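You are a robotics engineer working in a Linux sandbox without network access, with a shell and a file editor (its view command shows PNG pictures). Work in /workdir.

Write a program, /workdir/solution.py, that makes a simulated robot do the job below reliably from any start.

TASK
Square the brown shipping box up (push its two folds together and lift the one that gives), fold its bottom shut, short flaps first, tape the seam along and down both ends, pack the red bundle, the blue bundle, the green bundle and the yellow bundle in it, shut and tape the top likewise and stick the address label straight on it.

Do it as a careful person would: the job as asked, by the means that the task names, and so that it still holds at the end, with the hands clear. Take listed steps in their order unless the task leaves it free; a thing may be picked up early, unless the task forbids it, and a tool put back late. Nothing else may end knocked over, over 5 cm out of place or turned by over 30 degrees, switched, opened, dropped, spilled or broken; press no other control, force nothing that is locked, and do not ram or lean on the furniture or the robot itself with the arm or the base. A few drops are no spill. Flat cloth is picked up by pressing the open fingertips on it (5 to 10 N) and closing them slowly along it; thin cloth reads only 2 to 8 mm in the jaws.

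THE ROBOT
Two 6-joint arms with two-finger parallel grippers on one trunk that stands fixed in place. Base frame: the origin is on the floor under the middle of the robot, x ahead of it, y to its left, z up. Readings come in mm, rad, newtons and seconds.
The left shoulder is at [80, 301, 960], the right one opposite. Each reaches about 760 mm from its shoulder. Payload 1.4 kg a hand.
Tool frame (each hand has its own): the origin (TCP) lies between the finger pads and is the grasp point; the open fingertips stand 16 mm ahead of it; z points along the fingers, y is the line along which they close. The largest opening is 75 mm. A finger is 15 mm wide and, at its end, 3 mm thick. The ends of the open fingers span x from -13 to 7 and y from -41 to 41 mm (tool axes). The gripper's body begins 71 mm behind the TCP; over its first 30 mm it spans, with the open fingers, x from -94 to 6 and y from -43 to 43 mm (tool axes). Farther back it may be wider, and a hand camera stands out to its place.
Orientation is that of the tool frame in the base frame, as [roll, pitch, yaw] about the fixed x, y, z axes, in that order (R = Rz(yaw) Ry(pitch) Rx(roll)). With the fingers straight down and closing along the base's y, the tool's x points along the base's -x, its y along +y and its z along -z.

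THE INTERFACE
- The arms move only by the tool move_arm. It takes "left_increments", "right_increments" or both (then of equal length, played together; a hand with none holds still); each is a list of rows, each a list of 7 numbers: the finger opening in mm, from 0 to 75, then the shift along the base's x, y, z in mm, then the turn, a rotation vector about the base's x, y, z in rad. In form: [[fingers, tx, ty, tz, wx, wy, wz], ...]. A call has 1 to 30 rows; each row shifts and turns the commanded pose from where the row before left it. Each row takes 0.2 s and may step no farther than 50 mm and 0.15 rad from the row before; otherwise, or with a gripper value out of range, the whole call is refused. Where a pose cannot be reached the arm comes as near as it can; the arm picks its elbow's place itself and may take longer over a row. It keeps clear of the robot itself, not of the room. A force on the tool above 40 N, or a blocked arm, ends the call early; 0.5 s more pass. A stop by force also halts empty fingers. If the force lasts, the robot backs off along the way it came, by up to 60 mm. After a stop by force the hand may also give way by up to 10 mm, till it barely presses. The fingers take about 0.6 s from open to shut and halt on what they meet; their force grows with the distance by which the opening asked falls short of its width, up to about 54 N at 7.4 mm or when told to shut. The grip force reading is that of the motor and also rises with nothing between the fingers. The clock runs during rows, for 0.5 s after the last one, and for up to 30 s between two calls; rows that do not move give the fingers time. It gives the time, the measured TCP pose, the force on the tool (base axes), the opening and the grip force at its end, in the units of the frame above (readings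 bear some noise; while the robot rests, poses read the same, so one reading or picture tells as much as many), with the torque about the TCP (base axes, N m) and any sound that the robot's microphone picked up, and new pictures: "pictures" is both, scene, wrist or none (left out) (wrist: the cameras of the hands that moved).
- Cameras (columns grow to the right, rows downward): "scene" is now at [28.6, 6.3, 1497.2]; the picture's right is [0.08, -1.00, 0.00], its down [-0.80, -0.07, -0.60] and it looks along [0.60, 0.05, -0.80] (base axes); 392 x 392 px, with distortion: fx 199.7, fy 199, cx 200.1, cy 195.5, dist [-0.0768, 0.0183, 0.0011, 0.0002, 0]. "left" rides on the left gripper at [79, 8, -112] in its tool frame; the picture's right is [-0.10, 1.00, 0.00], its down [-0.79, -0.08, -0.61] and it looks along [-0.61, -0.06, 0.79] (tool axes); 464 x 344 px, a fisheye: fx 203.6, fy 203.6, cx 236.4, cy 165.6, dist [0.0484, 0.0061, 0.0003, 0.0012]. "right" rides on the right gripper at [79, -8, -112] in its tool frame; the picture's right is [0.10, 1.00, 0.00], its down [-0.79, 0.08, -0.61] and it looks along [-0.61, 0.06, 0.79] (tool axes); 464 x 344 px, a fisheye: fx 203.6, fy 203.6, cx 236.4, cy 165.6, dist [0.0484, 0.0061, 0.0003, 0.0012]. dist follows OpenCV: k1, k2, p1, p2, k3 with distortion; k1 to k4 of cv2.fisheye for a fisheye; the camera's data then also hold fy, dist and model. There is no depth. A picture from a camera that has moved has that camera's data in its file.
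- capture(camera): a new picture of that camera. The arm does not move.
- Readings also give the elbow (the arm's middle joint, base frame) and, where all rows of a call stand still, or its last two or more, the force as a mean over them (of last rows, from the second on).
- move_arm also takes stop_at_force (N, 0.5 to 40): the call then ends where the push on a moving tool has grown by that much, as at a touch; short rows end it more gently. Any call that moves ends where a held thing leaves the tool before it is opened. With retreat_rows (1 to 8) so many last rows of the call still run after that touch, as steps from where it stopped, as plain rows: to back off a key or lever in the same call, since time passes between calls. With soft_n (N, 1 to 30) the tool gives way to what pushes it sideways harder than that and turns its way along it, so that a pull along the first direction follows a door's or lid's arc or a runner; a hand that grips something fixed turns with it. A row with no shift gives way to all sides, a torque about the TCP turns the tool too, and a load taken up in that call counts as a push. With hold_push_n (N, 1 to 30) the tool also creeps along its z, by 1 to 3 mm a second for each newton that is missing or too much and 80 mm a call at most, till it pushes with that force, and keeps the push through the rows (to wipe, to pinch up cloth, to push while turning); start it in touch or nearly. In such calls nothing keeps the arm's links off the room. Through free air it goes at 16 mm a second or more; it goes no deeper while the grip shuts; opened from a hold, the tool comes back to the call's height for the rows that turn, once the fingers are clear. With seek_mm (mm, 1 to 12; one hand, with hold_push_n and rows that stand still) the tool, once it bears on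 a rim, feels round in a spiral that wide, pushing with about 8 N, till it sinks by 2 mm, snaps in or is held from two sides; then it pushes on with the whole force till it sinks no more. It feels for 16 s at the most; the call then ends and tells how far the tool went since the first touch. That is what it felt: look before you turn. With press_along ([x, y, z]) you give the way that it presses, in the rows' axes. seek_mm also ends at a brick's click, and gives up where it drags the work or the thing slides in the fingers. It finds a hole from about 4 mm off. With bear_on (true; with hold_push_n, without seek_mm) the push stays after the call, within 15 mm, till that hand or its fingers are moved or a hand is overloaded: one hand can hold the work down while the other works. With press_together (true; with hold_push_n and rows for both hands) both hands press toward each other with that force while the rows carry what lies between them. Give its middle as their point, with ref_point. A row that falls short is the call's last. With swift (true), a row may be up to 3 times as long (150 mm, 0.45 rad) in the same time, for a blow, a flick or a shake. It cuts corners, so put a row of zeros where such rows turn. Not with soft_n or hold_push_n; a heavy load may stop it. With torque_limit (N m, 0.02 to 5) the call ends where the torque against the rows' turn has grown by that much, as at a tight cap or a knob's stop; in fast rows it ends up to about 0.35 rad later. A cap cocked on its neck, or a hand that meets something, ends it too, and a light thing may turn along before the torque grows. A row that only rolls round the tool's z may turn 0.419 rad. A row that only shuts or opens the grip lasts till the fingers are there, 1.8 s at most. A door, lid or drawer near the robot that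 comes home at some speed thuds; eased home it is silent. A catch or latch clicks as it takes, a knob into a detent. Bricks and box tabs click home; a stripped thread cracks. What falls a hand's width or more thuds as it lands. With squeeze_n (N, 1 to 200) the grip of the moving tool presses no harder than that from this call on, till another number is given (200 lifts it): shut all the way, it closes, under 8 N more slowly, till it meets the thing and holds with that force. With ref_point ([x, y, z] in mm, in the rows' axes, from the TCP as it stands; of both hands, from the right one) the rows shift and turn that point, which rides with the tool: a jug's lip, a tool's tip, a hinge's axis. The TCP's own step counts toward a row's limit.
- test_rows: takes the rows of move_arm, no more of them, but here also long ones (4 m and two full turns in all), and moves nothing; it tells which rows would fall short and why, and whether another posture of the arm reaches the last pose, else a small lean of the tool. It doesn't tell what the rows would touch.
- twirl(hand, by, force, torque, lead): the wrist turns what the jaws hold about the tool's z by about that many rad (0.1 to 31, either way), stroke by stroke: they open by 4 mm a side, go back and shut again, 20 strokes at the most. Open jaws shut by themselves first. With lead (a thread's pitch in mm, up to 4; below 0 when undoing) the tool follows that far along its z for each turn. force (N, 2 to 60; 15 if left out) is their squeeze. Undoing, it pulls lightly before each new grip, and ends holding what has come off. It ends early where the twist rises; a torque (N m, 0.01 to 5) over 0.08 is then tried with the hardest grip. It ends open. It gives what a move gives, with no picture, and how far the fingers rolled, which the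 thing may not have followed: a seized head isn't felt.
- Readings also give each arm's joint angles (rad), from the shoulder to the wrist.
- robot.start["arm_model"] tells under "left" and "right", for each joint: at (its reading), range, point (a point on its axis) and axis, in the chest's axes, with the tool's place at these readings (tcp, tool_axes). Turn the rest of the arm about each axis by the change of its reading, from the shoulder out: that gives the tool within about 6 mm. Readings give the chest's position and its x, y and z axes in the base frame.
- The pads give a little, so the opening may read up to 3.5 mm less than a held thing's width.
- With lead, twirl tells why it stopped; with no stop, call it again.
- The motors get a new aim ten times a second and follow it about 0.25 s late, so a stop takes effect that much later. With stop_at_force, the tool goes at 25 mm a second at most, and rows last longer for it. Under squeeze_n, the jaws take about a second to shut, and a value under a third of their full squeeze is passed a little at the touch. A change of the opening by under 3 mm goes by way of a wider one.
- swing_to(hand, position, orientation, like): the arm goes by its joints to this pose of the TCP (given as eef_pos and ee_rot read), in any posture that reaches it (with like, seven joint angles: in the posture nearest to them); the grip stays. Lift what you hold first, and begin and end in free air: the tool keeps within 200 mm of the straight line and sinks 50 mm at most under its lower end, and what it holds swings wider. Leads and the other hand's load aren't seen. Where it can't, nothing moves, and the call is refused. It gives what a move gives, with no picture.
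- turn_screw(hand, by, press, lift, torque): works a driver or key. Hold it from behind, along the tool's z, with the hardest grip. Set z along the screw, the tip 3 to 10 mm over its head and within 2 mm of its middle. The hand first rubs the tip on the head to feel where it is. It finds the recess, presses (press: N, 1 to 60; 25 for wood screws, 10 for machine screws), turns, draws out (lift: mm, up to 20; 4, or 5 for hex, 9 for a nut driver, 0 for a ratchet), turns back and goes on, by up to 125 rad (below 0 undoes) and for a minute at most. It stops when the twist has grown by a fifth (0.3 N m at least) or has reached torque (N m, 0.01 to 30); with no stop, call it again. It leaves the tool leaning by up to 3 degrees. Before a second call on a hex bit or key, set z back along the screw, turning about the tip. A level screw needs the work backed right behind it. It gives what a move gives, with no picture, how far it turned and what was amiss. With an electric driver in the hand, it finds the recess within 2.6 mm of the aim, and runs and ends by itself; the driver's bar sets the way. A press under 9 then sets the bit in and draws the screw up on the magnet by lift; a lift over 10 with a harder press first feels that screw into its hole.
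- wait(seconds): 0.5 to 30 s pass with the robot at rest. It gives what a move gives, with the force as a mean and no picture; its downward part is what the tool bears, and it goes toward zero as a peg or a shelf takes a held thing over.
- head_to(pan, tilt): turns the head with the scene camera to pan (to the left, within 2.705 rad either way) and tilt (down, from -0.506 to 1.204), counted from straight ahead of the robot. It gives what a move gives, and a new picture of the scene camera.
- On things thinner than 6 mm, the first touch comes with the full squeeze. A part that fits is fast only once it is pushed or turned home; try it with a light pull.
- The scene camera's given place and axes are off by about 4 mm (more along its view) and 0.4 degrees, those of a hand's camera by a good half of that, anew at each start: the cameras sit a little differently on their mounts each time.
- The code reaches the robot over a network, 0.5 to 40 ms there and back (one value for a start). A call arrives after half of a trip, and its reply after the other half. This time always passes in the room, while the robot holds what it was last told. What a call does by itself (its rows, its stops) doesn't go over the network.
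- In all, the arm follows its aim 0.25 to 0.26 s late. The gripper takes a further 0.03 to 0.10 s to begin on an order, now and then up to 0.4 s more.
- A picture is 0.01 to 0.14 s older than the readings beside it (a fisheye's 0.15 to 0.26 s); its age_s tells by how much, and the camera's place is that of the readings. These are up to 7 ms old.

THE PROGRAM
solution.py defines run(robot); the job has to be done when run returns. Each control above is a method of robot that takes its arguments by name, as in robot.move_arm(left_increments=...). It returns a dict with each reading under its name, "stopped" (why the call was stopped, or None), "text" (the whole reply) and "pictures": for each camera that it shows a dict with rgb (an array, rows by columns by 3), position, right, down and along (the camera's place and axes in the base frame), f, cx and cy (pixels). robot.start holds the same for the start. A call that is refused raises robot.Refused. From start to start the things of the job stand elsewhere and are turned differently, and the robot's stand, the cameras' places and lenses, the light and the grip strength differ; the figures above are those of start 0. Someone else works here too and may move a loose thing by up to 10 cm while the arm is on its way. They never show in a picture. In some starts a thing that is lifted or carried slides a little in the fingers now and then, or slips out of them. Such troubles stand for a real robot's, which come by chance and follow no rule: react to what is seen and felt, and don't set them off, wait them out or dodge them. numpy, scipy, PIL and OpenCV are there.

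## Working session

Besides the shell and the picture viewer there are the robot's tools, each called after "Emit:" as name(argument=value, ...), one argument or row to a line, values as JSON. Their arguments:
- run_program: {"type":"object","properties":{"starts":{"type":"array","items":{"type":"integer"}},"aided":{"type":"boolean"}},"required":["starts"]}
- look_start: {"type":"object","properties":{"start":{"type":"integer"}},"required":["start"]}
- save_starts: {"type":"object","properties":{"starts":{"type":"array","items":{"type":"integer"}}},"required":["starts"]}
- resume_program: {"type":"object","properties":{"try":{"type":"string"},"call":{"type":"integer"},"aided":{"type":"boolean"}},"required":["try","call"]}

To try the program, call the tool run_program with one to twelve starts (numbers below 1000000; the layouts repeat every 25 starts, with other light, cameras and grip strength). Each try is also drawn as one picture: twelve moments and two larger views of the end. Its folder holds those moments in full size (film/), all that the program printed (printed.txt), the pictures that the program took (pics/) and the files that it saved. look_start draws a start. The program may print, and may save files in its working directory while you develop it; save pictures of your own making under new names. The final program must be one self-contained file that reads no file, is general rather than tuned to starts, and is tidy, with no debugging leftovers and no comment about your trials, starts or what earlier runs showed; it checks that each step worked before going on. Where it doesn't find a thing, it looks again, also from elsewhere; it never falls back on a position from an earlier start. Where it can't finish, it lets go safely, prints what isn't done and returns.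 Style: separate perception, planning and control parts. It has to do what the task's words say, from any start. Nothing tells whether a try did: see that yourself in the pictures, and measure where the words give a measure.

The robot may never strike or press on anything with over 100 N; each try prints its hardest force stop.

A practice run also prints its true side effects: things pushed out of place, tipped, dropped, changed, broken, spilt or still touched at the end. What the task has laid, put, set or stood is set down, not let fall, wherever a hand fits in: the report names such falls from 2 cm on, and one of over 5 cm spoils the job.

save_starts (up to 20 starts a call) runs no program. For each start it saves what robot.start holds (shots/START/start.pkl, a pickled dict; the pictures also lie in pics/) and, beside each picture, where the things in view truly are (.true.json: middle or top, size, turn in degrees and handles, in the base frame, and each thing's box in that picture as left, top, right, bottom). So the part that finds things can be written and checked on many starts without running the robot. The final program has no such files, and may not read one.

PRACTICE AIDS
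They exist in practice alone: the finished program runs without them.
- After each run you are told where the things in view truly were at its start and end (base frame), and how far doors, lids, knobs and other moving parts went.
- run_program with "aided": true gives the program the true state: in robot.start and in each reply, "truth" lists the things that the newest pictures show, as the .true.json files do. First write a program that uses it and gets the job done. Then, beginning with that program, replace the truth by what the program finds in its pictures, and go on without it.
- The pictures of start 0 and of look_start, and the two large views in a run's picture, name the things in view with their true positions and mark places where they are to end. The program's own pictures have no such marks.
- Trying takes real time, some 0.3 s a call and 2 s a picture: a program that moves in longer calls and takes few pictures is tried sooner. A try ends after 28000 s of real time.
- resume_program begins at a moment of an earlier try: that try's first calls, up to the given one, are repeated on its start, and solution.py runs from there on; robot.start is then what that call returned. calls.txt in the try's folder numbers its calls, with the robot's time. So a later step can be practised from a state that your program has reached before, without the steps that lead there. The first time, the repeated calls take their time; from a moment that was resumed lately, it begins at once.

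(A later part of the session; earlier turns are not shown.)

View /workdir/tmp/a.png

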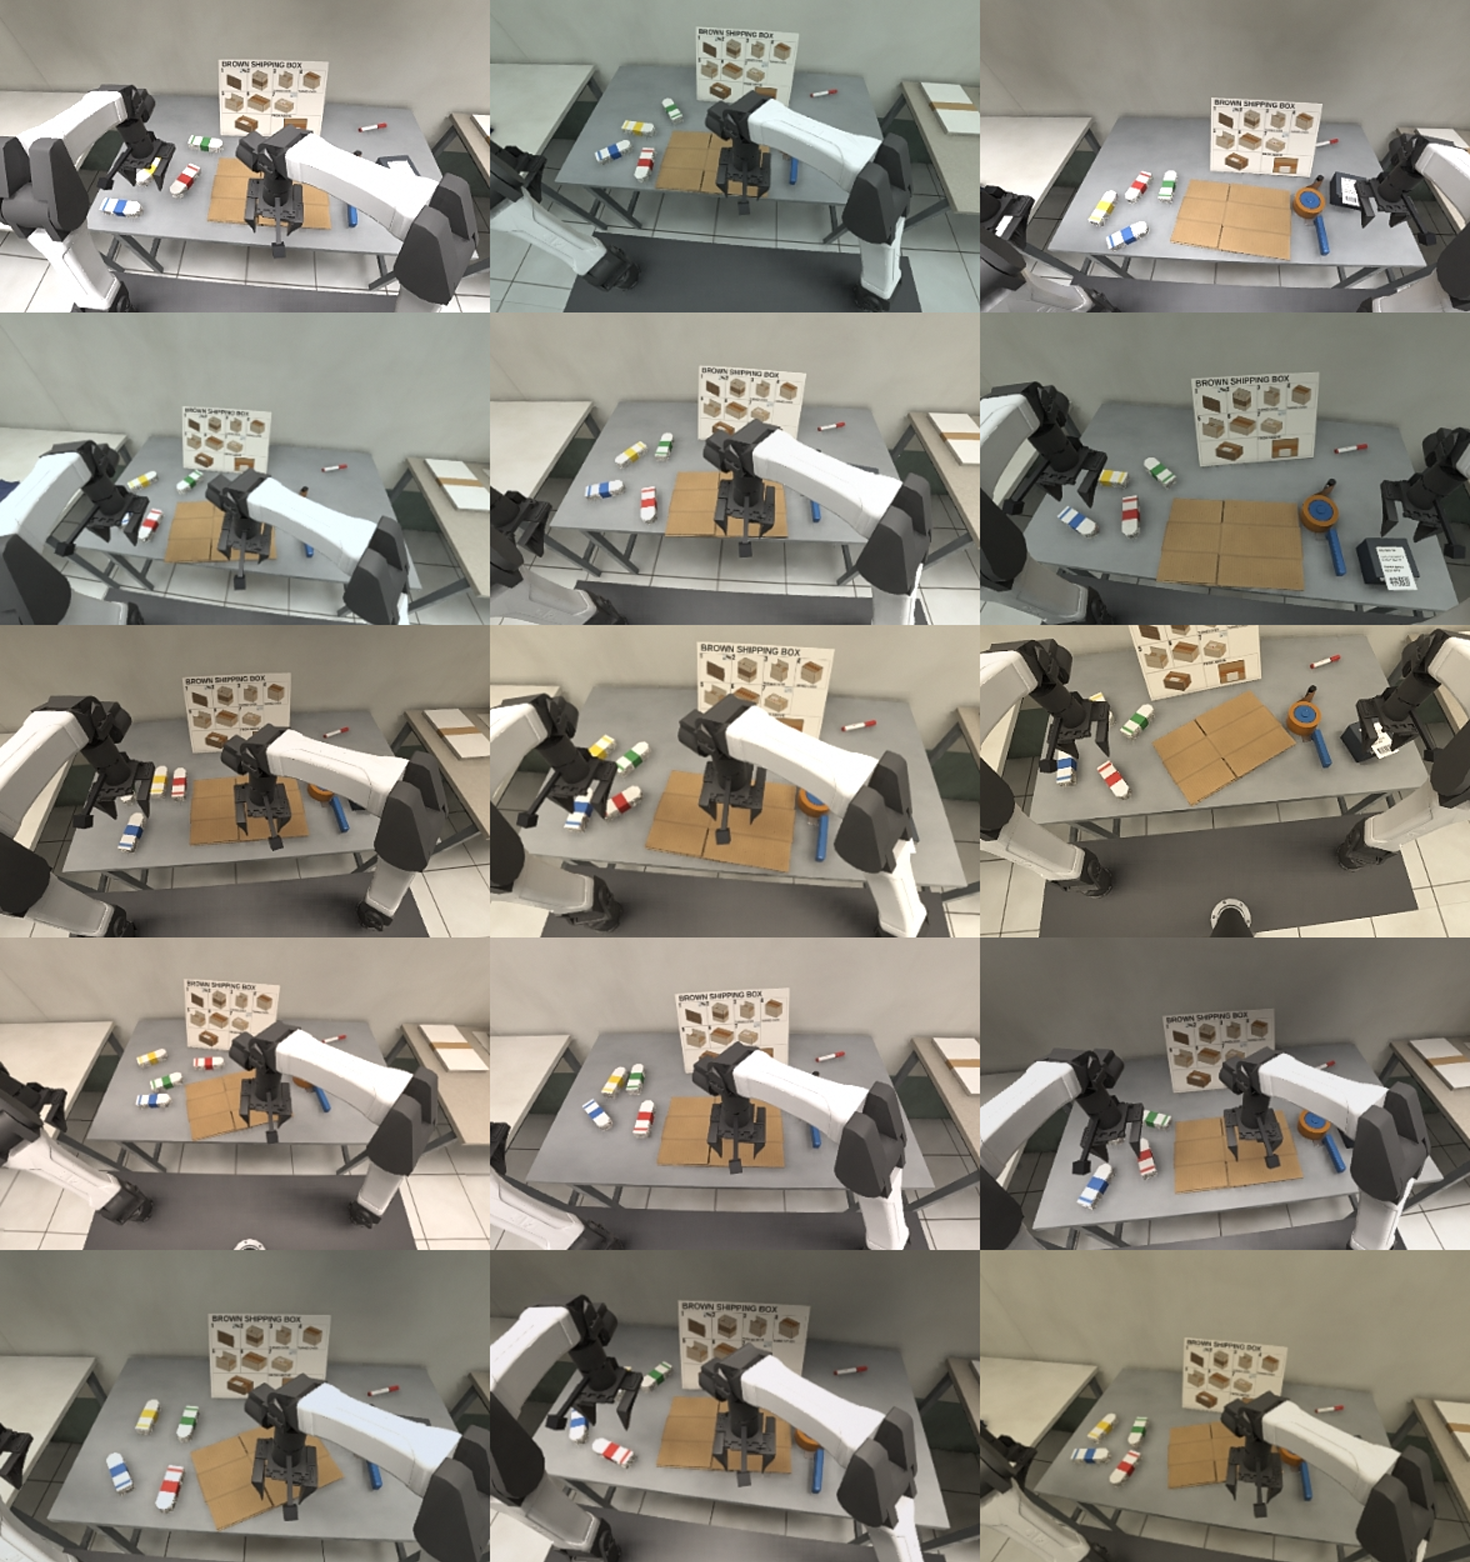

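```bash
mkdir -p /workdir/src /workdir/exp; cd /workdir; cat > src/a_geom.py <<'E'
import math
import numpy as np
import cv2
from scipy.optimize import least_squares
from scipy.spatial.transform import Rotation

# ============================================================================
# Geometry
# ============================================================================
EX, EY, EZ = np.eye(3)
rad = math.radians
deg = math.degrees


def vec(*a):
    return np.array(a, float)


def unit(v):
    v = np.asarray(v, float)
    return v / np.linalg.norm(v)


def rot(v):
    return Rotation.from_rotvec(np.array(v, float)).as_matrix()


def rotvec(R):
    return Rotation.from_matrix(R).as_rotvec()


def rx(a):
    return rot(EX * rad(a))


def ry(a):
    return rot(EY * rad(a))


def rz(a):
    return rot(EZ * rad(a))


def pose(p=(0, 0, 0), R=None):
    T = np.eye(4)
    T[:3, 3] = p
    if R is not None:
        T[:3, :3] = R
    return T


def inv(T):
    return pose(-T[:3, :3].T @ T[:3, 3], T[:3, :3].T)


def apply(T, p):
    return np.asarray(p, float) @ T[:3, :3].T + T[:3, 3]


def shifted(T, d):
    return pose(T[:3, 3] + d, T[:3, :3])


def aim(z, x):
    """Tool axes with the fingers along z and the camera side toward x."""
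    z = unit(z)
    y = unit(np.cross(z, x))
    return np.column_stack([np.cross(y, z), y, z])


def blend(A, B, s):
    w = rotvec(B[:3, :3] @ A[:3, :3].T)
    return pose(A[:3, 3] + s * (B[:3, 3] - A[:3, 3]), rot(w * s) @ A[:3, :3])


def gap(A, B):
    """Distance (mm) and angle (rad) between two poses."""
    return (float(np.linalg.norm(A[:3, 3] - B[:3, 3])),
            float(np.linalg.norm(rotvec(B[:3, :3] @ A[:3, :3].T))))


def wrap(a, period=360.0):
    return (a + period / 2) % period - period / 2


class Chain:
    """Kinematics of one arm, from the robot's own description."""
    USED = [0, 1, 3, 4, 5, 6]

    def __init__(self, model, chest):
        u = self.USED
        self.at = np.array(model["at"])[u]
        self.lo, self.hi = np.array(model["range"])[u].T
        self.points = np.array(model["point"])[u] + chest
        self.axes = np.array([unit(model["axis"][i]) for i in u])
        self.skews = [np.cross(np.eye(3), a) for a in self.axes]
        U, _, Vt = np.linalg.svd(np.array(model["tool_axes"]).T)
        self.tool = pose(np.array(model["tcp"]) + chest, U @ Vt)

    def forward(self, q):
        """Tool pose, and a point on and the direction of each joint axis."""
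        R, t = np.eye(3), np.zeros(3)
        points, axes = [], []
        for p, a, K, d in zip(self.points, self.axes, self.skews, q - self.at):
            points.append(R @ p + t)
            axes.append(R @ a)
            Q = np.eye(3) + math.sin(d) * K + (1 - math.cos(d)) * K @ K
            R, t = R @ Q, t + R @ (p - Q @ p)
        return pose(t, R) @ self.tool, np.array(points), np.array(axes)

    def jacobian(self, q):
        T, points, axes = self.forward(q)
        return T, np.vstack([np.cross(axes, T[:3, 3] - points).T, axes.T])

    def inverse(self, goal, q, rounds=40):
        """Joint angles near q for a pose, and by how much (mm) they miss it."""
        q = np.array(q, float)
        weight = vec(1, 1, 1, 200, 200, 200)
        for _ in range(rounds):
            T, J = self.jacobian(q)
            e = weight * np.r_[goal[:3, 3] - T[:3, 3], rotvec(goal[:3, :3] @ T[:3, :3].T)]
            if np.linalg.norm(e) < 0.2:
                break
            J = J * weight[:, None]
            step = np.linalg.solve(J.T @ J + 30 * np.eye(6), J.T @ e)
            q = np.clip(q + step * min(1, 0.5 / np.abs(step).max()), self.lo, self.hi)
        return q, float(np.linalg.norm(e))

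    def margin(self, q):
        return float(np.minimum(q - self.lo, self.hi - q).min())


class View:
    """One picture with its lens and its camera's pose."""

    def __init__(self, picture):
        self.rgb = np.asarray(picture["rgb"], np.uint8)
        U, _, Vt = np.linalg.svd(np.column_stack([picture[k] for k in ("right", "down", "along")]))
        self.pose = pose(picture["position"], U @ Vt)
        self.focal = vec(picture["f"], picture.get("fy", picture["f"]))
        self.centre = vec(picture["cx"], picture["cy"])
        self.fisheye = picture.get("model") == "fisheye"
        self.dist = np.r_[picture.get("dist", []), np.zeros(5)][:5]

    def _bend(self, xy):
        k1, k2, p1, p2, k3 = self.dist
        x, y = xy[..., 0], xy[..., 1]
        r2 = np.minimum(x * x + y * y, 4.0)
        g = 1 + r2 * (k1 + r2 * (k2 + r2 * k3))
        return np.stack([x * g + 2 * p1 * x * y + p2 * (r2 + 2 * x * x),
                         y * g + p1 * (r2 + 2 * y * y) + 2 * p2 * x * y], -1)

    def _fish(self, a):
        k, a2 = self.dist, a * a
        return a * (1 + a2 * (k[0] + a2 * (k[1] + a2 * (k[2] + a2 * k[3]))))

    def project(self, points, camera=None):
        c = apply(inv(self.pose if camera is None else camera), points)
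        if self.fisheye:
            r = np.maximum(np.hypot(c[..., 0], c[..., 1]), 1e-9)
            xy = c[..., :2] * (self._fish(np.arctan2(r, c[..., 2])) / r)[..., None]
        else:
            xy = self._bend(c[..., :2] / np.maximum(c[..., 2:], 1.0))
        return xy * self.focal + self.centre

    def rays(self, pixels):
        seen = (np.asarray(pixels, float) - self.centre) / self.focal
        if self.fisheye:
            r = np.maximum(np.linalg.norm(seen, axis=-1, keepdims=True), 1e-9)
            a = r.copy()
            for _ in range(12):
                a -= 0.75 * (self._fish(a) - r)
            d = np.concatenate([seen / r * np.sin(a), np.cos(a)], -1)
        else:
            xy = seen.copy()
            for _ in range(12):
                xy -= self._bend(xy) - seen
            d = np.concatenate([xy, np.ones_like(xy[..., :1])], -1)
            d /= np.linalg.norm(d, axis=-1, keepdims=True)
        return d @ self.pose[:3, :3].T

    def on_plane(self, pixels, point, normal=EZ):
        d, o = self.rays(pixels), self.pose[:3, 3]
        return o + d * ((np.asarray(point) - o) @ normal / (d @ normal))[..., None]

    def at_height(self, pixels, z):
        return self.on_plane(pixels, EZ * z)

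    def sample(self, points, image=None):
        """The picture's colours at a grid of points in space."""
        uv = self.project(points).astype(np.float32)
        return cv2.remap(self.rgb if image is None else image, uv[..., 0], uv[..., 1], cv2.INTER_LINEAR)
E
cat > dev.py <<'E'
import sys, pickle, json, glob, os
exec(open('/workdir/src/a_geom.py').read())
np.set_printoptions(precision=2, suppress=True, linewidth=170)
def start(i): return pickle.load(open(f'/workdir/shots/{i}/start.pkl','rb'))
def truth0(i):
    T={}
    for c in ['scene','left','right']:
        for t in json.load(open(f'/workdir/shots/{i}/pics/000_{c}.true.json'))['things']: T[t['name']]=t
    return T
def chains(i=0):
    s=start(i); return {h:Chain(s['arm_model'][h],np.array(s['chest position'])) for h in('left','right')}
def save(name,rgb,f=1):
    if f!=1: rgb=cv2.resize(rgb,None,fx=f,fy=f,interpolation=cv2.INTER_CUBIC)
    cv2.imwrite(f'/workdir/tmp/{name}.png',np.ascontiguousarray(rgb[...,::-1]) if rgb.ndim==3 else rgb)
def grid(ims,n):
    ims=list(ims); h=max(i.shape[0] for i in ims); w=max(i.shape[1] for i in ims)
    ims=[np.pad(i if i.ndim==3 else np.dstack([i]*3),((0,h-i.shape[0]),(0,w-i.shape[1]),(0,0))) for i in ims]
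    while len(ims)%n: ims.append(np.zeros_like(ims[0]))
    return np.vstack([np.hstack(ims[r:r+n]) for r in range(0,len(ims),n)])
E
python3 - <<'E'
exec(open('/workdir/dev.py').read())
ims=[]
for i in [0,1,2,3,5,8,11,14]:
    s=start(i); v=View(s['pictures']['scene'])
    X,Y=np.meshgrid(np.arange(1150,50,-2.5),np.arange(850,-800,-2.5),indexing='ij')
    im=v.sample(np.dstack([X,Y,X*0+740])).copy()
    for x in range(100,1200,100): cv2.line(im,(0,int((1150-x)/2.5)),(8,int((1150-x)/2.5)),(255,0,0)); cv2.putText(im,str(x),(10,int((1150-x)/2.5)+4),0,.35,(255,255,0))
    for y in range(-700,900,100): cv2.line(im,(int((850-y)/2.5),0),(int((850-y)/2.5),8),(255,0,0)); cv2.putText(im,str(y),(int((850-y)/2.5)-12,20),0,.35,(255,255,0))
    ims.append(im)
save('a',grid(ims,2))
C=chains(0)
for i in range(1,6):
    s=start(i)
    for h in C:
        T=C[h].forward(np.array(s[h+'_joint angles'])[Chain.USED])[0]
        print(h,T[:3,3]-s[h+'_eef_pos'],rotvec(T[:3,:3]@Rotation.from_euler('xyz',s[h+'_ee_rot']).as_matrix().T)*57.3)
for h in C:
    T,p,a=C[h].forward(vec(0,0,np.pi/2,0,np.pi/2,0)); print(T,p,a,sep='\n')
E
```

```text
left [0.26 0.21 0.37] [ 0.09 -0.03 -0.04]
right [ 0.22 -0.3  -0.36] [-0.09  0.03  0.02]
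left [-0.02  0.3  -0.13] [-0.04  0.06  0.08]
right [ 0.16 -0.21 -0.18] [-0.01  0.1  -0.02]
left [-0.18  0.14  0.21] [-0.11 -0.07  0.03]
right [ 0.02  0.35 -0.05] [-0.02 -0.08  0.03]
left [0.34 0.15 0.2 ] [ 0.04 -0.08  0.07]
right [-0.22 -0.2  -0.19] [-0.05  0.07  0.08]
left [-0.45  0.07  0.13] [0.01 0.03 0.03]
right [ 0.4  -0.01  0.22] [-0.   -0.07 -0.02]
[[   0.     -0.      1.    565.35]
 [   0.      1.      0.    300.01]
 [  -1.      0.      0.   1240.21]
 [   0.      0.      0.      1.  ]]
[[  60.1   300.    919.2 ]
 [  80.11  299.94  960.1 ]
 [  80.12  300.01 1224.06]
 [ 325.06  299.98 1284.11]
 [ 399.09  299.96 1323.61]
 [ 434.37  300.   1284.11]]
[[ 0.  0. -1.]
 [ 0.  1.  0.]
 [ 0.  1. -0.]
 [ 0.  1.  0.]
 [-0.  0.  1.]
 [-1. -0. -0.]]
[[  -0.     -0.      1.    565.36]
 [   0.      1.      0.   -299.93]
 [  -1.      0.     -0.   1239.97]
 [   0.      0.      0.      1.  ]]
[[  60.1  -300.    919.2 ]
 [  80.13 -299.96  960.1 ]
 [  80.05 -299.99 1224.1 ]
 [ 325.07 -299.96 1284.01]
 [ 399.02 -299.94 1323.57]
 [ 434.37 -300.02 1284.03]]
[[ 0.  0.  1.]
 [-0.  1.  0.]
 [-0.  1. -0.]
 [-0.  1. -0.]
 [-0. -0. -1.]
 [ 1.  0. -0.]]
```

View /workdir/tmp/a.png

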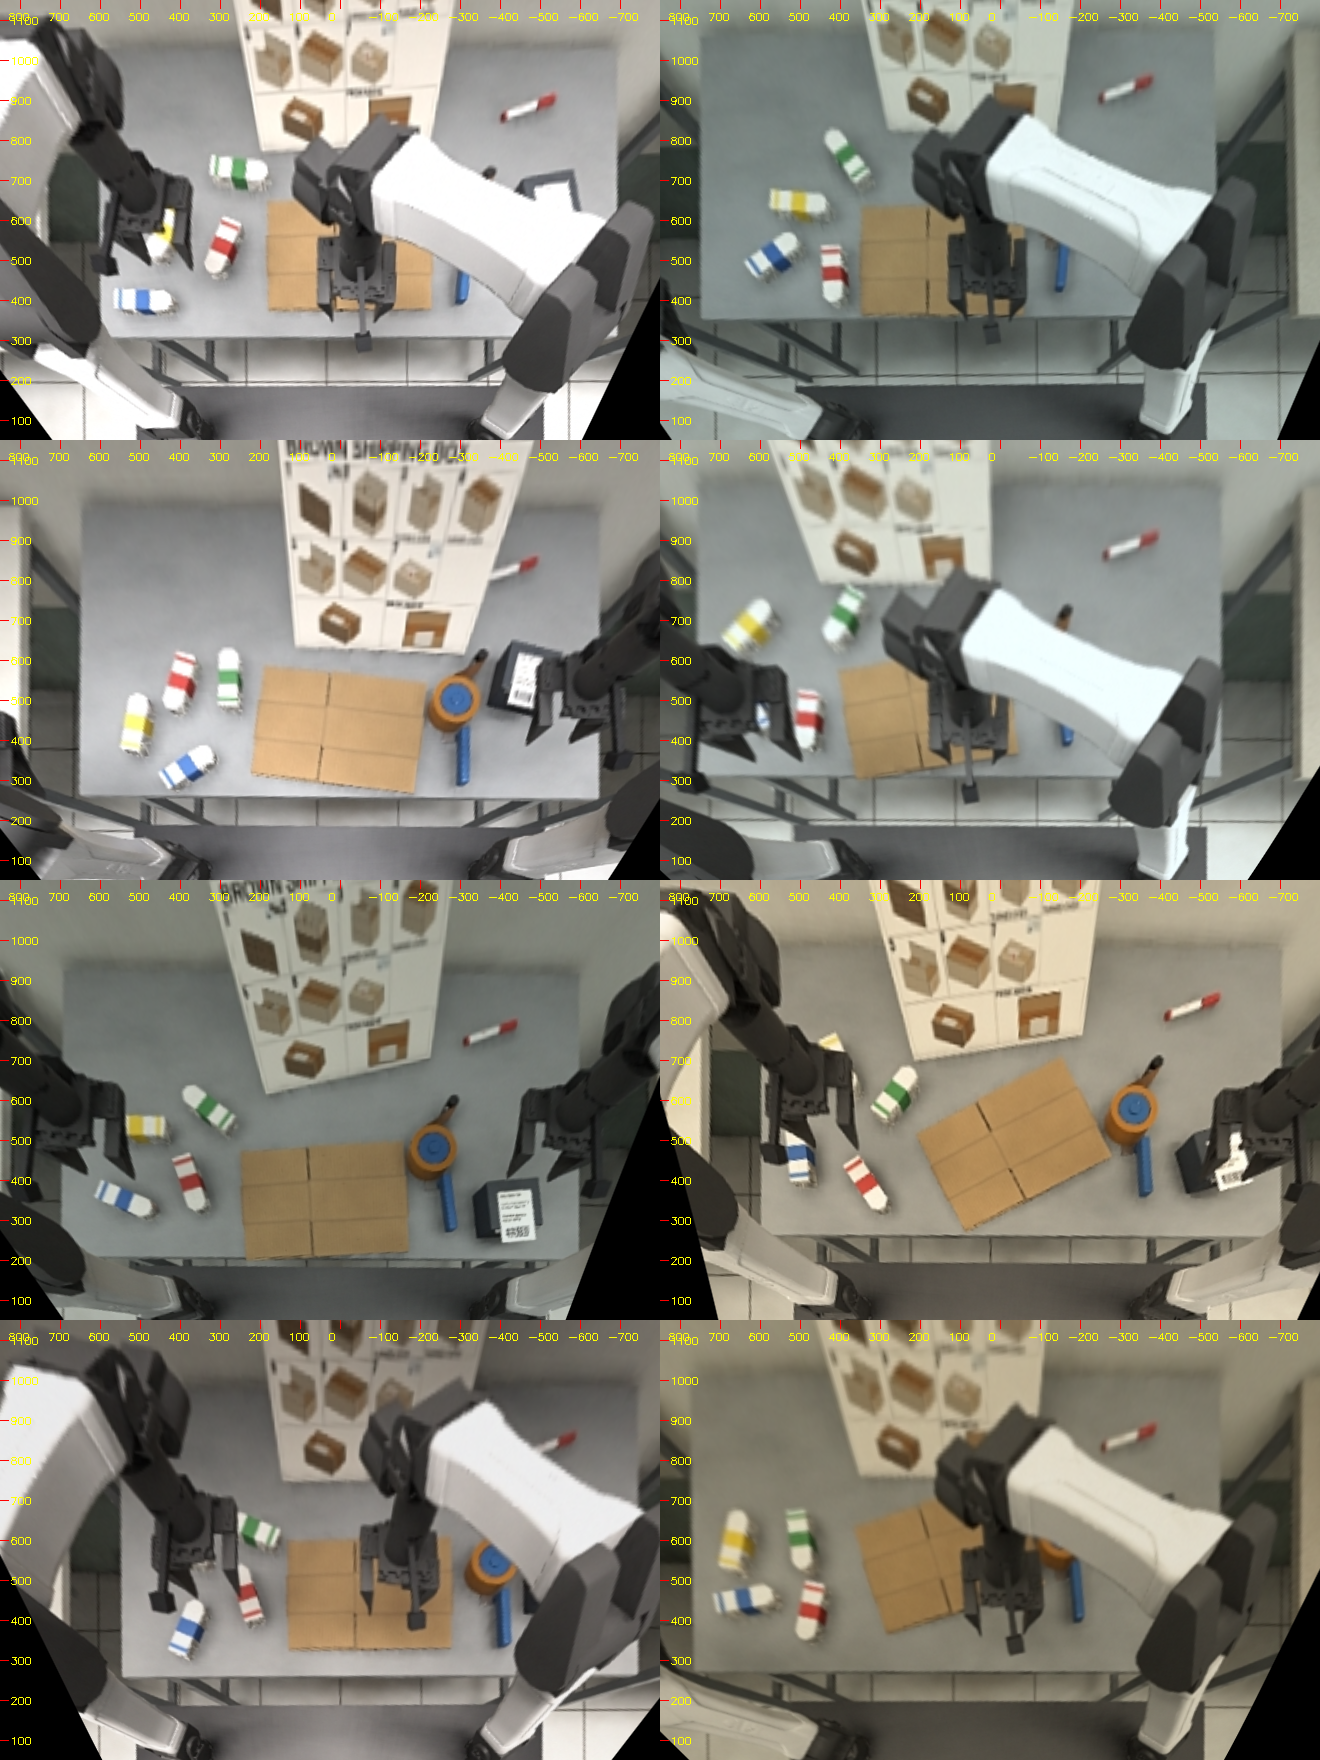

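```bash
cd /workdir; cat > exp/e1.py <<'E'
import pickle
np.set_printoptions(precision=1, suppress=True, linewidth=170)
LOG=[]
def run(robot):
    s=robot.start
    def rd(r,h): return pose(r[h+'_eef_pos'],Rotation.from_euler('xyz',r[h+'_ee_rot']).as_matrix())
    cmd={h:rd(s,h) for h in('left','right')}
    def go(h,T,g=75,pic=None,step=30):
        d,a=gap(cmd[h],T); n=int(max(d/step,a/0.12))+1
        dp=(T[:3,3]-cmd[h][:3,3])/n; w=rotvec(T[:3,:3]@cmd[h][:3,:3].T)/n
        kw={h+'_increments':[[g,*dp,*w]]*n+[[g,0,0,0,0,0,0]]*2}
        if pic: kw['pictures']=pic
        r=robot.move_arm(**kw); cmd[h]=T
        M=rd(r,h)
        print(h,T[:3,3],'err',M[:3,3]-T[:3,3],rotvec(M[:3,:3]@T[:3,:3].T)*57.3,r[h+'_ft_force'],r['stopped'],r[h+'_joint angles'])
        LOG.append(r); return r
    D=aim(-EZ,-EX)
    r=go('left',pose((250,550,1000),D)); print(r['text']); print(list(r))
    R=aim((1,0,-0.35),-EZ)
    go('right',pose((550,-60,1050),R),pic='both')
    go('right',pose((700,60,1020),R),pic='both')
    go('right',pose((700,-120,1020),R),pic='wrist')
    go('right',pose((720,-120,940),R),pic='wrist')
    go('right',pose((700,20,940),R),pic='wrist')
    go('right',pose((720,-130,880),aim((1,0,-0.6),-EZ)),pic='wrist')
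    go('right',pose((560,-290,900),D),pic='both')
    go('right',pose((640,-300,850),aim((.3,0,-1),-EX)),pic='wrist')
    go('right',pose((700,-330,830),aim((.3,0,-1),-EX)),pic='wrist')
    go('right',pose((540,-290,830),D),pic='wrist')
    go('right',pose((600,-490,880),D),pic='wrist')
    go('right',pose((450,-490,900),aim((.6,0,-1),-EX)),pic='wrist')
    go('right',pose((300,-490,1000),D),pic='both')
    go('left',pose((500,0,950),aim((.3,-1,-.8),-EZ)),pic='wrist')
    go('left',pose((600,-150,860),aim((.5,-1,-.7),-EZ)),pic='both')
    pickle.dump(LOG,open('log.pkl','wb'))
E
cat src/a_geom.py exp/e1.py > solution.py
```

```text
(no output)
```

Emit:
run_program(
  starts=[0],
  aided=true,
)

```text
start 0: the program ran to its end; ended at 36 s after 16 calls; force stops 0; side effects: none; picture: runs/002_start0/film.png
truly, at the start (base frame, mm): red bundle middle [516.0, 282.0, 757.0], turned -23.0 degrees; brown shipping box inside top [465.0, 60.0, 828.0], turned -90.0 degrees; blue bundle middle [388.0, 471.0, 757.0], turned 88.0 degrees; green bundle middle [700.0, 239.0, 757.0], turned 84.0 degrees; yellow bundle middle [550.0, 419.0, 757.0], turned -30.0 degrees; address label middle [569.0, -488.0, 815.0], turned -80.0 degrees; brown shipping box back bottom flap middle [416.0, -110.0, 752.0], turned to 0.0 degrees (shut 90.0, open 0.0); brown shipping box front bottom flap middle [416.0, 60.0, 742.0], turned to 0.0 degrees (shut 90.0, open 0.0); brown shipping box left bottom flap middle [420.0, 95.0, 749.0], turned to 0.0 degrees (shut 90.0, open 0.0); brown shipping box back wall middle [510.0, -110.0, 752.0], turned to 178.0 degrees (shut 90.0, open 0.0); brown shipping box left wall middle [510.0, 95.0, 749.0], turned to 2.0 degrees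 (shut 90.0, open 0.0); brown shipping box left top flap middle [600.0, 95.0, 749.0], turned to 0.0 degrees (shut 90.0, open 0.0); brown shipping box back top flap middle [604.0, -110.0, 752.0], turned to 0.0 degrees (shut 90.0, open 0.0); blue tape gun middle [536.0, -290.0, 769.0], turned -5.0 degrees
truly, at the end (base frame, mm): red bundle middle [516.0, 282.0, 757.0], turned -23.0 degrees; brown shipping box inside top [465.0, 60.0, 828.0], turned -90.0 degrees; blue bundle middle [388.0, 471.0, 757.0], turned 88.0 degrees; green bundle middle [700.0, 239.0, 757.0], turned 84.0 degrees; yellow bundle middle [550.0, 419.0, 757.0], turned -30.0 degrees; address label middle [569.0, -488.0, 815.0], turned -80.0 degrees; brown shipping box back top flap middle [604.0, -110.0, 752.0], turned to 0.0 degrees (shut 90.0, open 0.0); brown shipping box back wall middle [510.0, -110.0, 752.0], turned to 178.0 degrees (shut 90.0, open 0.0); blue tape gun middle [536.0, -290.0, 769.0], turned -5.0 degrees; brown shipping box right bottom flap middle [420.0, -145.0, 745.0], turned to -0.0 degrees (shut 90.0, open 0.0); brown shipping box back bottom flap middle [416.0, -110.0, 752.0], turned to 0.0 degrees (shut 90.0, open 0.0); brown shipping box left top flap middle [600.0, 95.0, 749.0], turned to 0.0 degrees (shut 90.0, open 0.0); brown shipping box left wall middle [510.0, 95.0, 749.0], turned to 2.0 degrees (shut 90.0, open 0.0); brown shipping box front bottom flap middle [416.0, 60.0, 742.0], turned to 0.0 degrees (shut 90.0, open 0.0); leaflet middle [874.0, -13.0, 873.0], turned -87.0 degrees; brown shipping box left bottom flap middle [420.0, 95.0, 749.0], turned to 0.0 degrees (shut 90.0, open 0.0)
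truly, parts that move: brown shipping box back bottom flap turns from 90 (shut) to 0 (open) degrees: 0 at the start, 0 to 0 on the way, 0 at the end; brown shipping box front bottom flap turns from 90 (shut) to 0 (open) degrees: 0 at the start, 0 to 0 on the way, 0 at the end; brown shipping box left bottom flap turns from 90 (shut) to 0 (open) degrees: 0 at the start, 0 to 0 on the way, 0 at the end; brown shipping box back wall turns from 90 (shut) to 0 (open) degrees: 178 at the start, 178 to 178 on the way, 178 at the end; brown shipping box left wall turns from 90 (shut) to 0 (open) degrees: 2 at the start, 2 to 2 on the way, 2 at the end; brown shipping box left top flap turns from 90 (shut) to 0 (open) degrees: 0 at the start, 0 to 0 on the way, 0 at the end; brown shipping box back top flap turns from 90 (shut) to 0 (open) degrees: 0 at the start, 0 to 0 on the way, 0 at the end; brown shipping box right wall turns from 90 (shut) to 0 (open) degrees: 2 at the start, 2 to 2 on the way, 2 at the end
ef_pos', 'left_ee_rot', 'left_ft_force', 'left_mean force', 'left_wrist_torque', 'left_grip_width', 'left_finger_force', 'left_joint angles', 'left_elbow', 'right_eef_pos', 'right_ee_rot', 'right_ft_force', 'right_mean force', 'right_wrist_torque', 'right_grip_width', 'right_finger_force', 'right_joint angles', 'right_elbow', "left joints allow a turn about the tool's z of", 'chest position', 'chest axes', 'head pan, tilt', 'truth', 'pictures']
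right [ 550.  -60. 1050.] err [-3.2  4.4 10.2] [ 1.3 -0.3  0.7] [0.4, 0.3, 1.0] None [0.611, 0.309, 0.0, 1.609, 0.044, 2.124, 0.239]
right [ 700.   60. 1020.] err [-36.2 -30.4  25.3] [ 1.8 -1.7  0.3] [-2.2, -2.4, 0.7] None [0.618, 1.119, 0.0, 0.332, 0.489, 2.142, 0.239]
right [ 700. -120. 1020.] err [-34.6 -29.1  -6.9] [ 0.   1.6 -0.7] [4.7, 2.2, 1.0] None [0.316, 0.611, 0.0, 1.339, 0.005, 1.876, 0.12]
right [ 720. -120.  940.] err [-38.2 -23.9  15.6] [ 0.6 -0.2 -0.1] [-0.3, 0.7, 0.9] None [0.314, 0.724, 0.0, 1.412, -0.218, 1.866, 0.117]
right [700.  20. 940.] err [-38.3 -28.   15.8] [ 0.5 -0.7  0.8] [-6.9, -4.2, -0.6] None [0.564, 0.89, 0.0, 1.114, -0.059, 2.086, 0.201]
right [ 720. -130.  880.] err [-37.4 -28.4  -5.5] [ 0.4  0.2 -0.6] [5.2, 1.3, -1.4] None [0.276, 0.887, 0.0, 1.286, -0.038, 1.812, 0.157]
right [ 560. -290.  900.] err [-22.  -19.8  10.8] [-0.7 -6.4 -0.9] [-6.0, 0.4, -0.9] None [-0.017, 1.079, 0.0, 0.452, 1.499, 1.581, -0.002]
right [ 640. -300.  850.] err [-26.6 -15.7  20.1] [-0.1 -5.5 -0.1] [0.8, -0.4, 1.4] None [-0.03, 1.075, 0.0, 0.642, 1.037, 1.562, -0.026]
right [ 700. -330.  830.] err [-71.4   6.9  27. ] [-0.1 -5.8 -0.2] [-3.2, 0.3, 0.5] None [-0.042, 1.271, 0.0, 0.309, 1.171, 1.559, -0.035]
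right [ 540. -290.  830.] err [-76.1   2.4  10.2] [ 0.4 -2.9  0.1] [5.8, -0.6, -0.7] None [0.026, 0.724, 0.0, 1.389, 0.977, 1.566, 0.024]
right [ 600. -490.  880.] err [-81.9  28.1  20.8] [-1.2 -6.3 -0.8] [-3.0, 2.0, -0.4] None [-0.318, 1.14, 0.0, 0.372, 1.518, 1.559, -0.3]
right [ 450. -490.  900.] err [-83.7  28.2   9.2] [ 0.1 -3.5 -0.8] [2.7, -0.7, 0.7] None [-0.576, 0.012, 0.0, 2.161, 0.445, 1.262, -0.478]
right [ 300. -490. 1000.] err [-82.3  31.7   4.8] [ 1.5 -4.1 -0.2] [0.5, 0.7, -2.2] None [-0.709, -0.091, 0.0, 1.803, 1.391, 1.504, -0.705]
left [500.   0. 950.] err [-3.   5.1  2.8] [0.8 0.6 1.1] [-5.4, 1.9, -1.1] None [0.45, 0.532, 0.0, 1.442, 0.454, 0.963, -0.574]
left [ 600. -150.  860.] err [ 4.1  2.3 18.3] [-1.8 -3.2 -1.2] [-2.0, 1.3, 0.0] None [0.606, 1.382, 0.0, 0.319, 0.433, 1.136, -0.302]
```

```bash
cd /workdir; ls runs runs/002_start0 runs/002_start0/*/; head -40 runs/002_start0/printed.txt | cut -c1-300; head -5 runs/002_start0/calls.txt | cut -c1-300; python3 - <<'E'
exec(open('/workdir/dev.py').read())
L=pickle.load(open('runs/002_start0/log.pkl','rb'))
print(L[2]['text'][:700]); print(L[7]['text'][:400])
ims=[L[i]['pictures']['right']['rgb'][::-1,::-1] for i in range(1,7)]
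save('a',grid(ims,2),1.6)
E
```

```text
runs:
002_start0

runs/002_start0:
calls.txt
film
film.png
log.pkl
pics
printed.txt
solution.py

runs/002_start0/film/:
00_0s.png
01_6s.png
02_8s.png
03_8s.png
04_14s.png
05_18s.png
06_25s.png
07_29s.png
08_34s.png
09_34s.png
10_36s.png
11_36s.png

runs/002_start0/pics/:
000_left.json
000_left.png
000_right.json
000_right.png
000_scene.json
000_scene.png
002_right.json
002_right.png
002_scene.json
002_scene.png
003_right.json
003_right.png
003_scene.json
003_scene.png
004_right.json
004_right.png
005_right.json
005_right.png
006_right.json
006_right.png
008_right.json
008_right.png
009_right.json
009_right.png
009_scene.json
009_scene.png
010_right.json
010_right.png
011_right.json
011_right.png
012_right.json
012_right.png
013_right.json
013_right.png
015_right.json
015_right.png
016_right.json
016_right.png
016_scene.json
016_scene.png
017_left.json
017_left.png
019_left.json
019_left.png
019_scene.json
019_scene.png
left [ 250.  550. 1000.] err [-2.4 -2.9  1.7] [0.7 0.  0.4] [-2.6, -3.7, -1.4] None [-0.815, 0.251, 0.0, 1.454, 1.428, 1.58, -0.808]
time: 2.7
left_eef_pos: [247.6, 547.1, 1001.7]
left_ee_rot: [3.129, 0.0, -3.135]
left_ft_force: [-2.6, -3.7, -1.4]
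left_mean force: [-2.24, -2.52, -2.06]
left_wrist_torque: [0.06, -0.04, 0.05]
left_grip_width: 75.0
left_finger_force: 0.1
left_joint angles: [-0.815, 0.251, 0.0, 1.454, 1.428, 1.58, -0.808]
left_elbow: [118.8, 360.9, 1218.0]
right_eef_pos: [269.5, -25.4, 955.7]
right_ee_rot: [3.133, -0.005, -3.131]
right_ft_force: [1.0, 0.3, 0.4]
right_mean force: [-0.02, 0.29, -0.08]
right_wrist_torque: [0.0, -0.01, 0.02]
right_grip_width: 75.2
right_finger_force: 0.0
right_joint angles: [0.822, 0.393, 0.0, 1.45, 1.295, 1.562, 0.812]
right_elbow: [141.8, -211.8, 1202.1]
left joints allow a turn about the tool's z of: [1.222, -2.967]
chest position: [0.1, 0.0, 960.1]
chest axes: [[1.0, 0.0, 0.0], [0.0, 1.0, 0.0], [0.0, 0.0, 1.0]]
head pan, tilt: [0.084, 0.925]
['stopped', 'text', 'time', 'left_eef_pos', 'left_ee_rot', 'left_ft_force', 'left_mean force', 'left_wrist_torque', 'left_grip_width', 'left_finger_force', 'left_joint angles', 'left_elbow', 'right_eef_pos', 'right_ee_rot', 'right_ft_force', 'right_mean force', 'right_wrist_torque', 'right_grip_widt
right [ 550.  -60. 1050.] err [-3.2  4.4 10.2] [ 1.3 -0.3  0.7] [0.4, 0.3, 1.0] None [0.611, 0.309, 0.0, 1.609, 0.044, 2.124, 0.239]
right [ 700.   60. 1020.] err [-36.2 -30.4  25.3] [ 1.8 -1.7  0.3] [-2.2, -2.4, 0.7] None [0.618, 1.119, 0.0, 0.332, 0.489, 2.142, 0.239]
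right [ 700. -120. 1020.] err [-34.6 -29.1  -6.9] [ 0.   1.6 -0.7] [4.7, 2.2, 1.0] None [0.316, 0.611, 0.0, 1.339, 0.005, 1.876, 0.12]
right [ 720. -120.  940.] err [-38.2 -23.9  15.6] [ 0.6 -0.2 -0.1] [-0.3, 0.7, 0.9] None [0.314, 0.724, 0.0, 1.412, -0.218, 1.866, 0.117]
right [700.  20. 940.] err [-38.3 -28.   15.8] [ 0.5 -0.7  0.8] [-6.9, -4.2, -0.6] None [0.564, 0.89, 0.0, 1.114, -0.059, 2.086, 0.201]
right [ 720. -130.  880.] err [-37.4 -28.4  -5.5] [ 0.4  0.2 -0.6] [5.2, 1.3, -1.4] None [0.276, 0.887, 0.0, 1.286, -0.038, 1.812, 0.157]
right [ 560. -290.  900.] err [-22.  -19.8  10.8] [-0.7 -6.4 -0.9] [-6.0, 0.4, -0.9] None [-0.017, 1.079, 0.0, 0.452, 1.499, 1.581, -0.002]
right [ 640. -300.  850.] err [-26.6 -15.7  20.1] [-0.1 -5.5 -0.1] [0.8, -0.4, 1.4] None [-0.03, 1.075, 0.0, 0.642, 1.037, 1.562, -0.026]
right [ 700. -330.  830.] err [-71.4   6.9  27. ] [-0.1 -5.8 -0.2] [-3.2, 0.3, 0.5] None [-0.042, 1.271, 0.0, 0.309, 1.171, 1.559, -0.035]
right [ 540. -290.  830.] err [-76.1   2.4  10.2] [ 0.4 -2.9  0.1] [5.8, -0.6, -0.7] None [0.026, 0.724, 0.0, 1.389, 0.977, 1.566, 0.024]
right [ 600. -490.  880.] err [-81.9  28.1  20.8] [-1.2 -6.3 -0.8] [-3.0, 2.0, -0.4] None [-0.318, 1.14, 0.0, 0.372, 1.518, 1.559, -0.3]
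right [ 450. -490.  900.] err [-83.7  28.2   9.2] [ 0.1 -3.5 -0.8] [2.7, -0.7, 0.7] None [-0.576, 0.012, 0.0, 2.161, 0.445, 1.262, -0.478]
right [ 300. -490. 1000.] err [-82.3  31.7   4.8] [ 1.5 -4.1 -0.2] [0.5, 0.7, -2.2] None [-0.709, -0.091, 0.0, 1.803, 1.391, 1.504, -0.705]
left [500.   0. 950.] err [-3.   5.1  2.8] [0.8 0.6 1.1] [-5.4, 1.9, -1.1] None [0.45, 0.532, 0.0, 1.442, 0.454, 0.963, -0.574]
left [ 600. -150.  860.] err [ 4.1  2.3 18.3] [-1.8 -3.2 -1.2] [-2.0, 1.3, 0.0] None [0.606, 1.382, 0.0, 0.319, 0.433, 1.136, -0.302]
1 2.7 s move_arm
2 5.8 s move_arm
3 7.7 s move_arm
4 10.1 s move_arm
5 11.6 s move_arm
time: 7.7
left_eef_pos: [247.7, 547.3, 1002.0]
left_ee_rot: [3.13, 0.0, -3.137]
left_ft_force: [-2.0, -3.0, -1.3]
left_wrist_torque: [0.03, 0.02, -0.01]
left_grip_width: 75.0
left_finger_force: 0.1
left_joint angles: [-0.815, 0.253, 0.0, 1.452, 1.428, 1.58, -0.81]
left_elbow: [119.7, 363.1, 1216.9]
right_eef_pos: [663.8, 29.6, 1045.3]
right_ee_rot: [3.037, 1.262, 3.048]
right_ft_force: [-2.2, -2.4, 0.7]
right_wrist_torque: [0.07, -0.01, 0.07]
right_grip_width: 75.2
right_finger_force: 0.1
right_joint angles: [0.618, 1.119, 0.0, 0.332, 0.489, 2.142, 0.239]
right_elbow: [269.0, -149.9, 1075.0]
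right hand out of reach, approached as far as the arm can: row 6 (row 6: the arm is stretched; short 
time: 17.9
left_eef_pos: [248.0, 547.8, 1002.5]
left_ee_rot: [3.13, 0.002, -3.137]
left_ft_force: [-1.9, -2.7, -1.8]
left_wrist_torque: [0.03, 0.05, 0.05]
left_grip_width: 75.0
left_finger_force: 0.1
left_joint angles: [-0.815, 0.253, 0.0, 1.449, 1.429, 1.578, -0.81]
left_elbow: [119.7, 363.1, 1216.9]
right_eef_pos: [538.0, -309.8, 910.8]
right_ee_rot: [-3.131, 0.111, 3.126]
right_ft_force: [-6.0,
```

View /workdir/tmp/a.png

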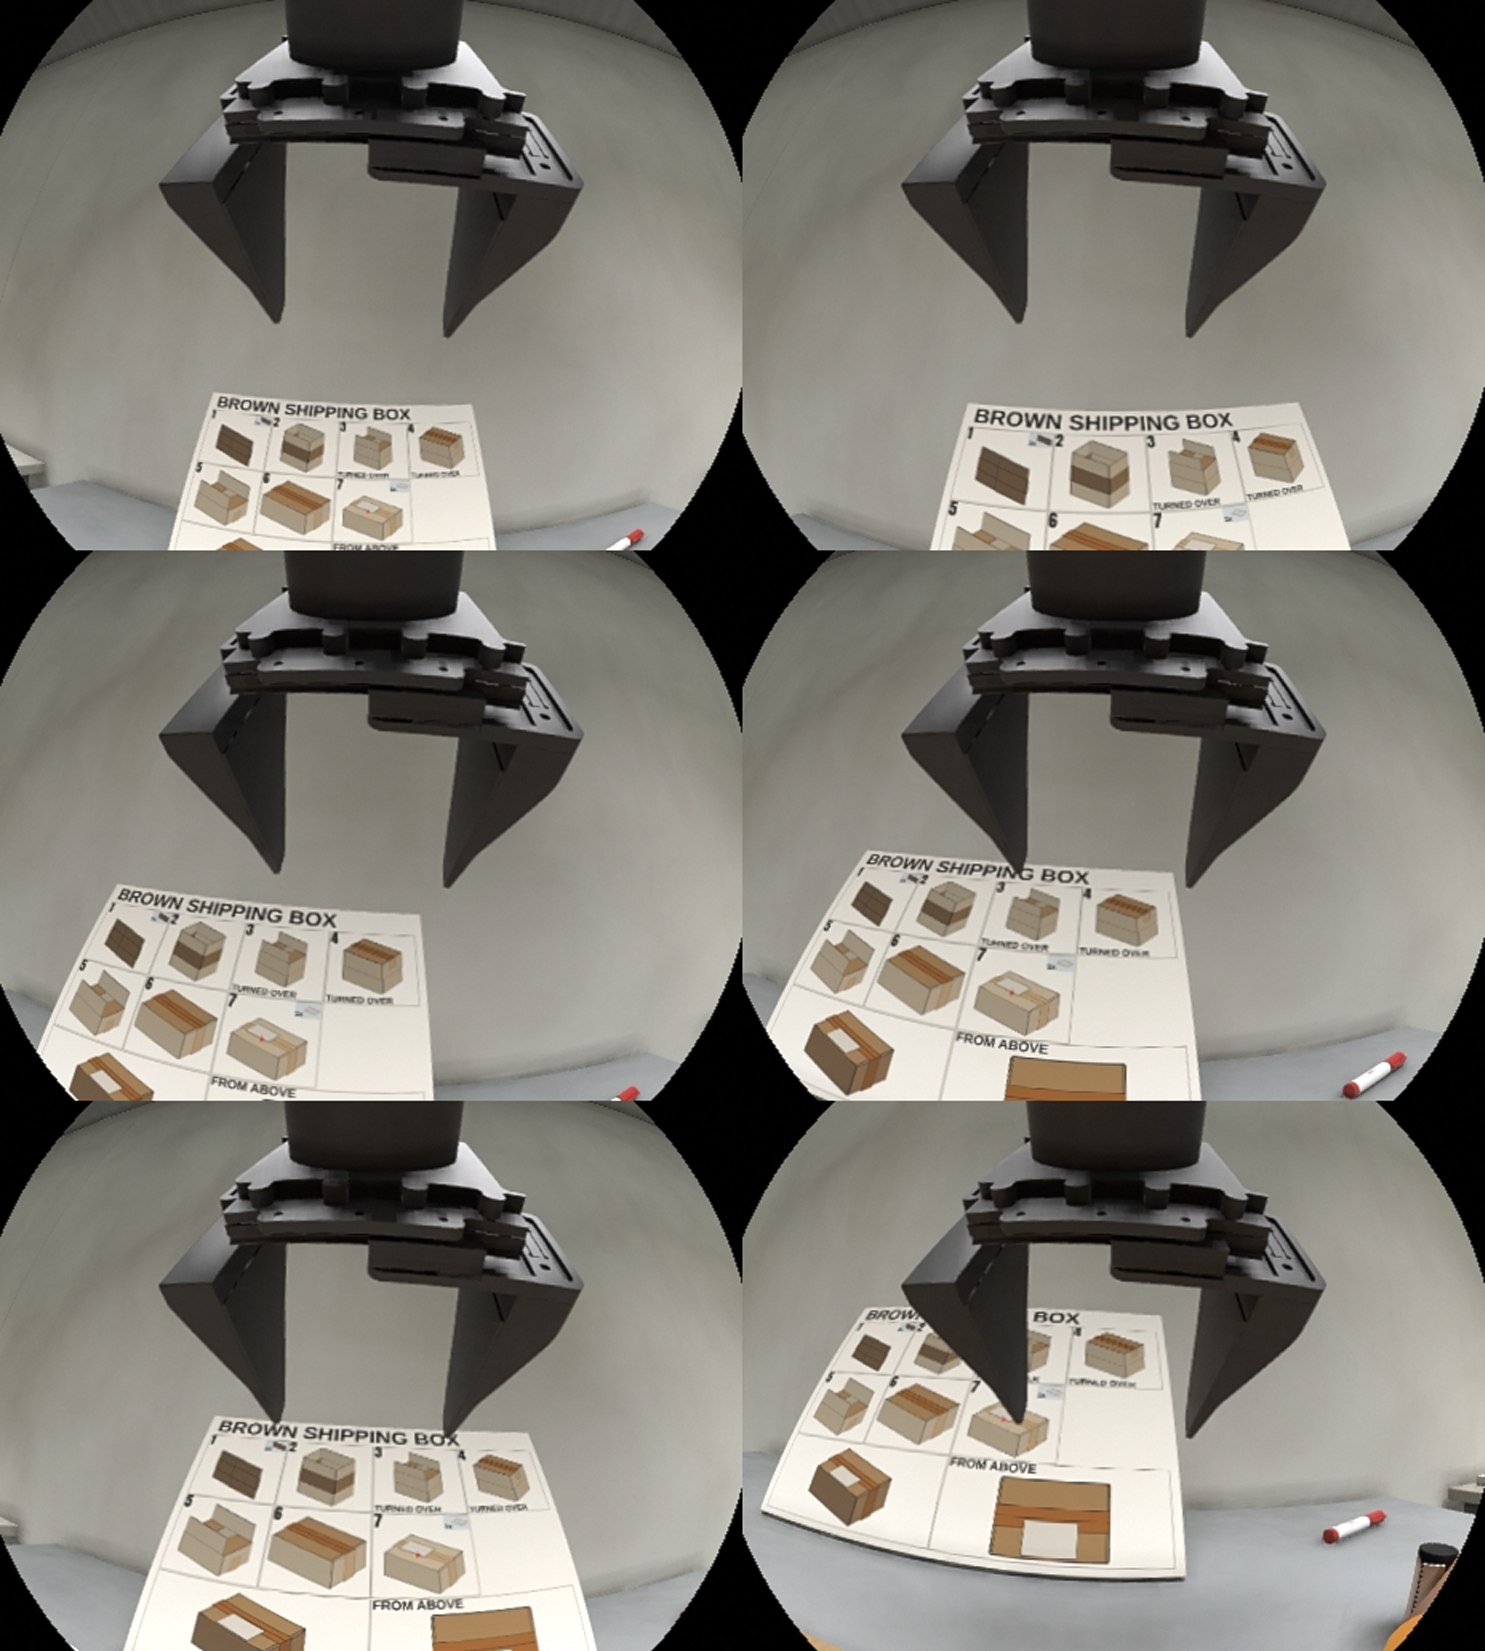

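```bash
cd /workdir; python3 - <<'E'
exec(open('/workdir/dev.py').read())
L=pickle.load(open('runs/002_start0/log.pkl','rb'))
for i in (2,7,9): print([l for l in L[i]['text'].split('\n') if 'reach' in l or 'row' in l]); 
print([k for k in L[2] if k not in L[0]])
ims=[L[i]['pictures']['right']['rgb'][::-1,::-1] for i in (7,8,9,11)]+[L[i]['pictures']['left']['rgb'][::-1,::-1] for i in (14,15)]
save('a',grid([i[90:,60:410] for i in ims],2),2.2)
for t in L[15]['truth']+L[5]['truth']: 
    if 'gun' in t['name'] or 'leaf' in t['name'] or 'tape' in t['name']: print(t)
E
```

```text
['right hand out of reach, approached as far as the arm can: row 6 (row 6: the arm is stretched; short by 20.0 mm and 0.0 rad)']
['right hand out of reach, approached as far as the arm can: row 9 (row 9: joint 4 at its end (1 is at the shoulder); short by 14.0 mm and 0.07 rad)']
["right hand out of reach, approached as far as the arm can: row 1 (row 1: the arm can't take that pose from this posture; short by 8.0 mm and 0.0 rad)"]
['right hand out of reach, approached as far as the arm can', "right joints allow a turn about the tool's z of"]
{'name': 'blue tape gun', 'centre': [536.0, -290.0, 769.0], 'size': [307.0, 125.0, 58.0], 'yaw': -5.0, 'tilt': 0, 'foot_top_z': [740.0, 798.0], 'handles': [[442.0, -299.0, 769.0]]}
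{'name': 'leaflet', 'centre': [874.0, -13.0, 873.0], 'size': [420.0, 193.0, 265.0], 'yaw': -87.0, 'tilt': 0, 'foot_top_z': [740.0, 1005.0]}
{'name': 'leaflet', 'centre': [874.0, -13.0, 873.0], 'size': [420.0, 193.0, 265.0], 'yaw': -87.0, 'tilt': 0, 'foot_top_z': [740.0, 1005.0]}
{'name': 'blue tape gun', 'centre': [536.0, -290.0, 769.0], 'size': [307.0, 125.0, 58.0], 'yaw': -5.0, 'tilt': 0, 'foot_top_z': [740.0, 798.0], 'handles': [[442.0, -299.0, 769.0]]}
```

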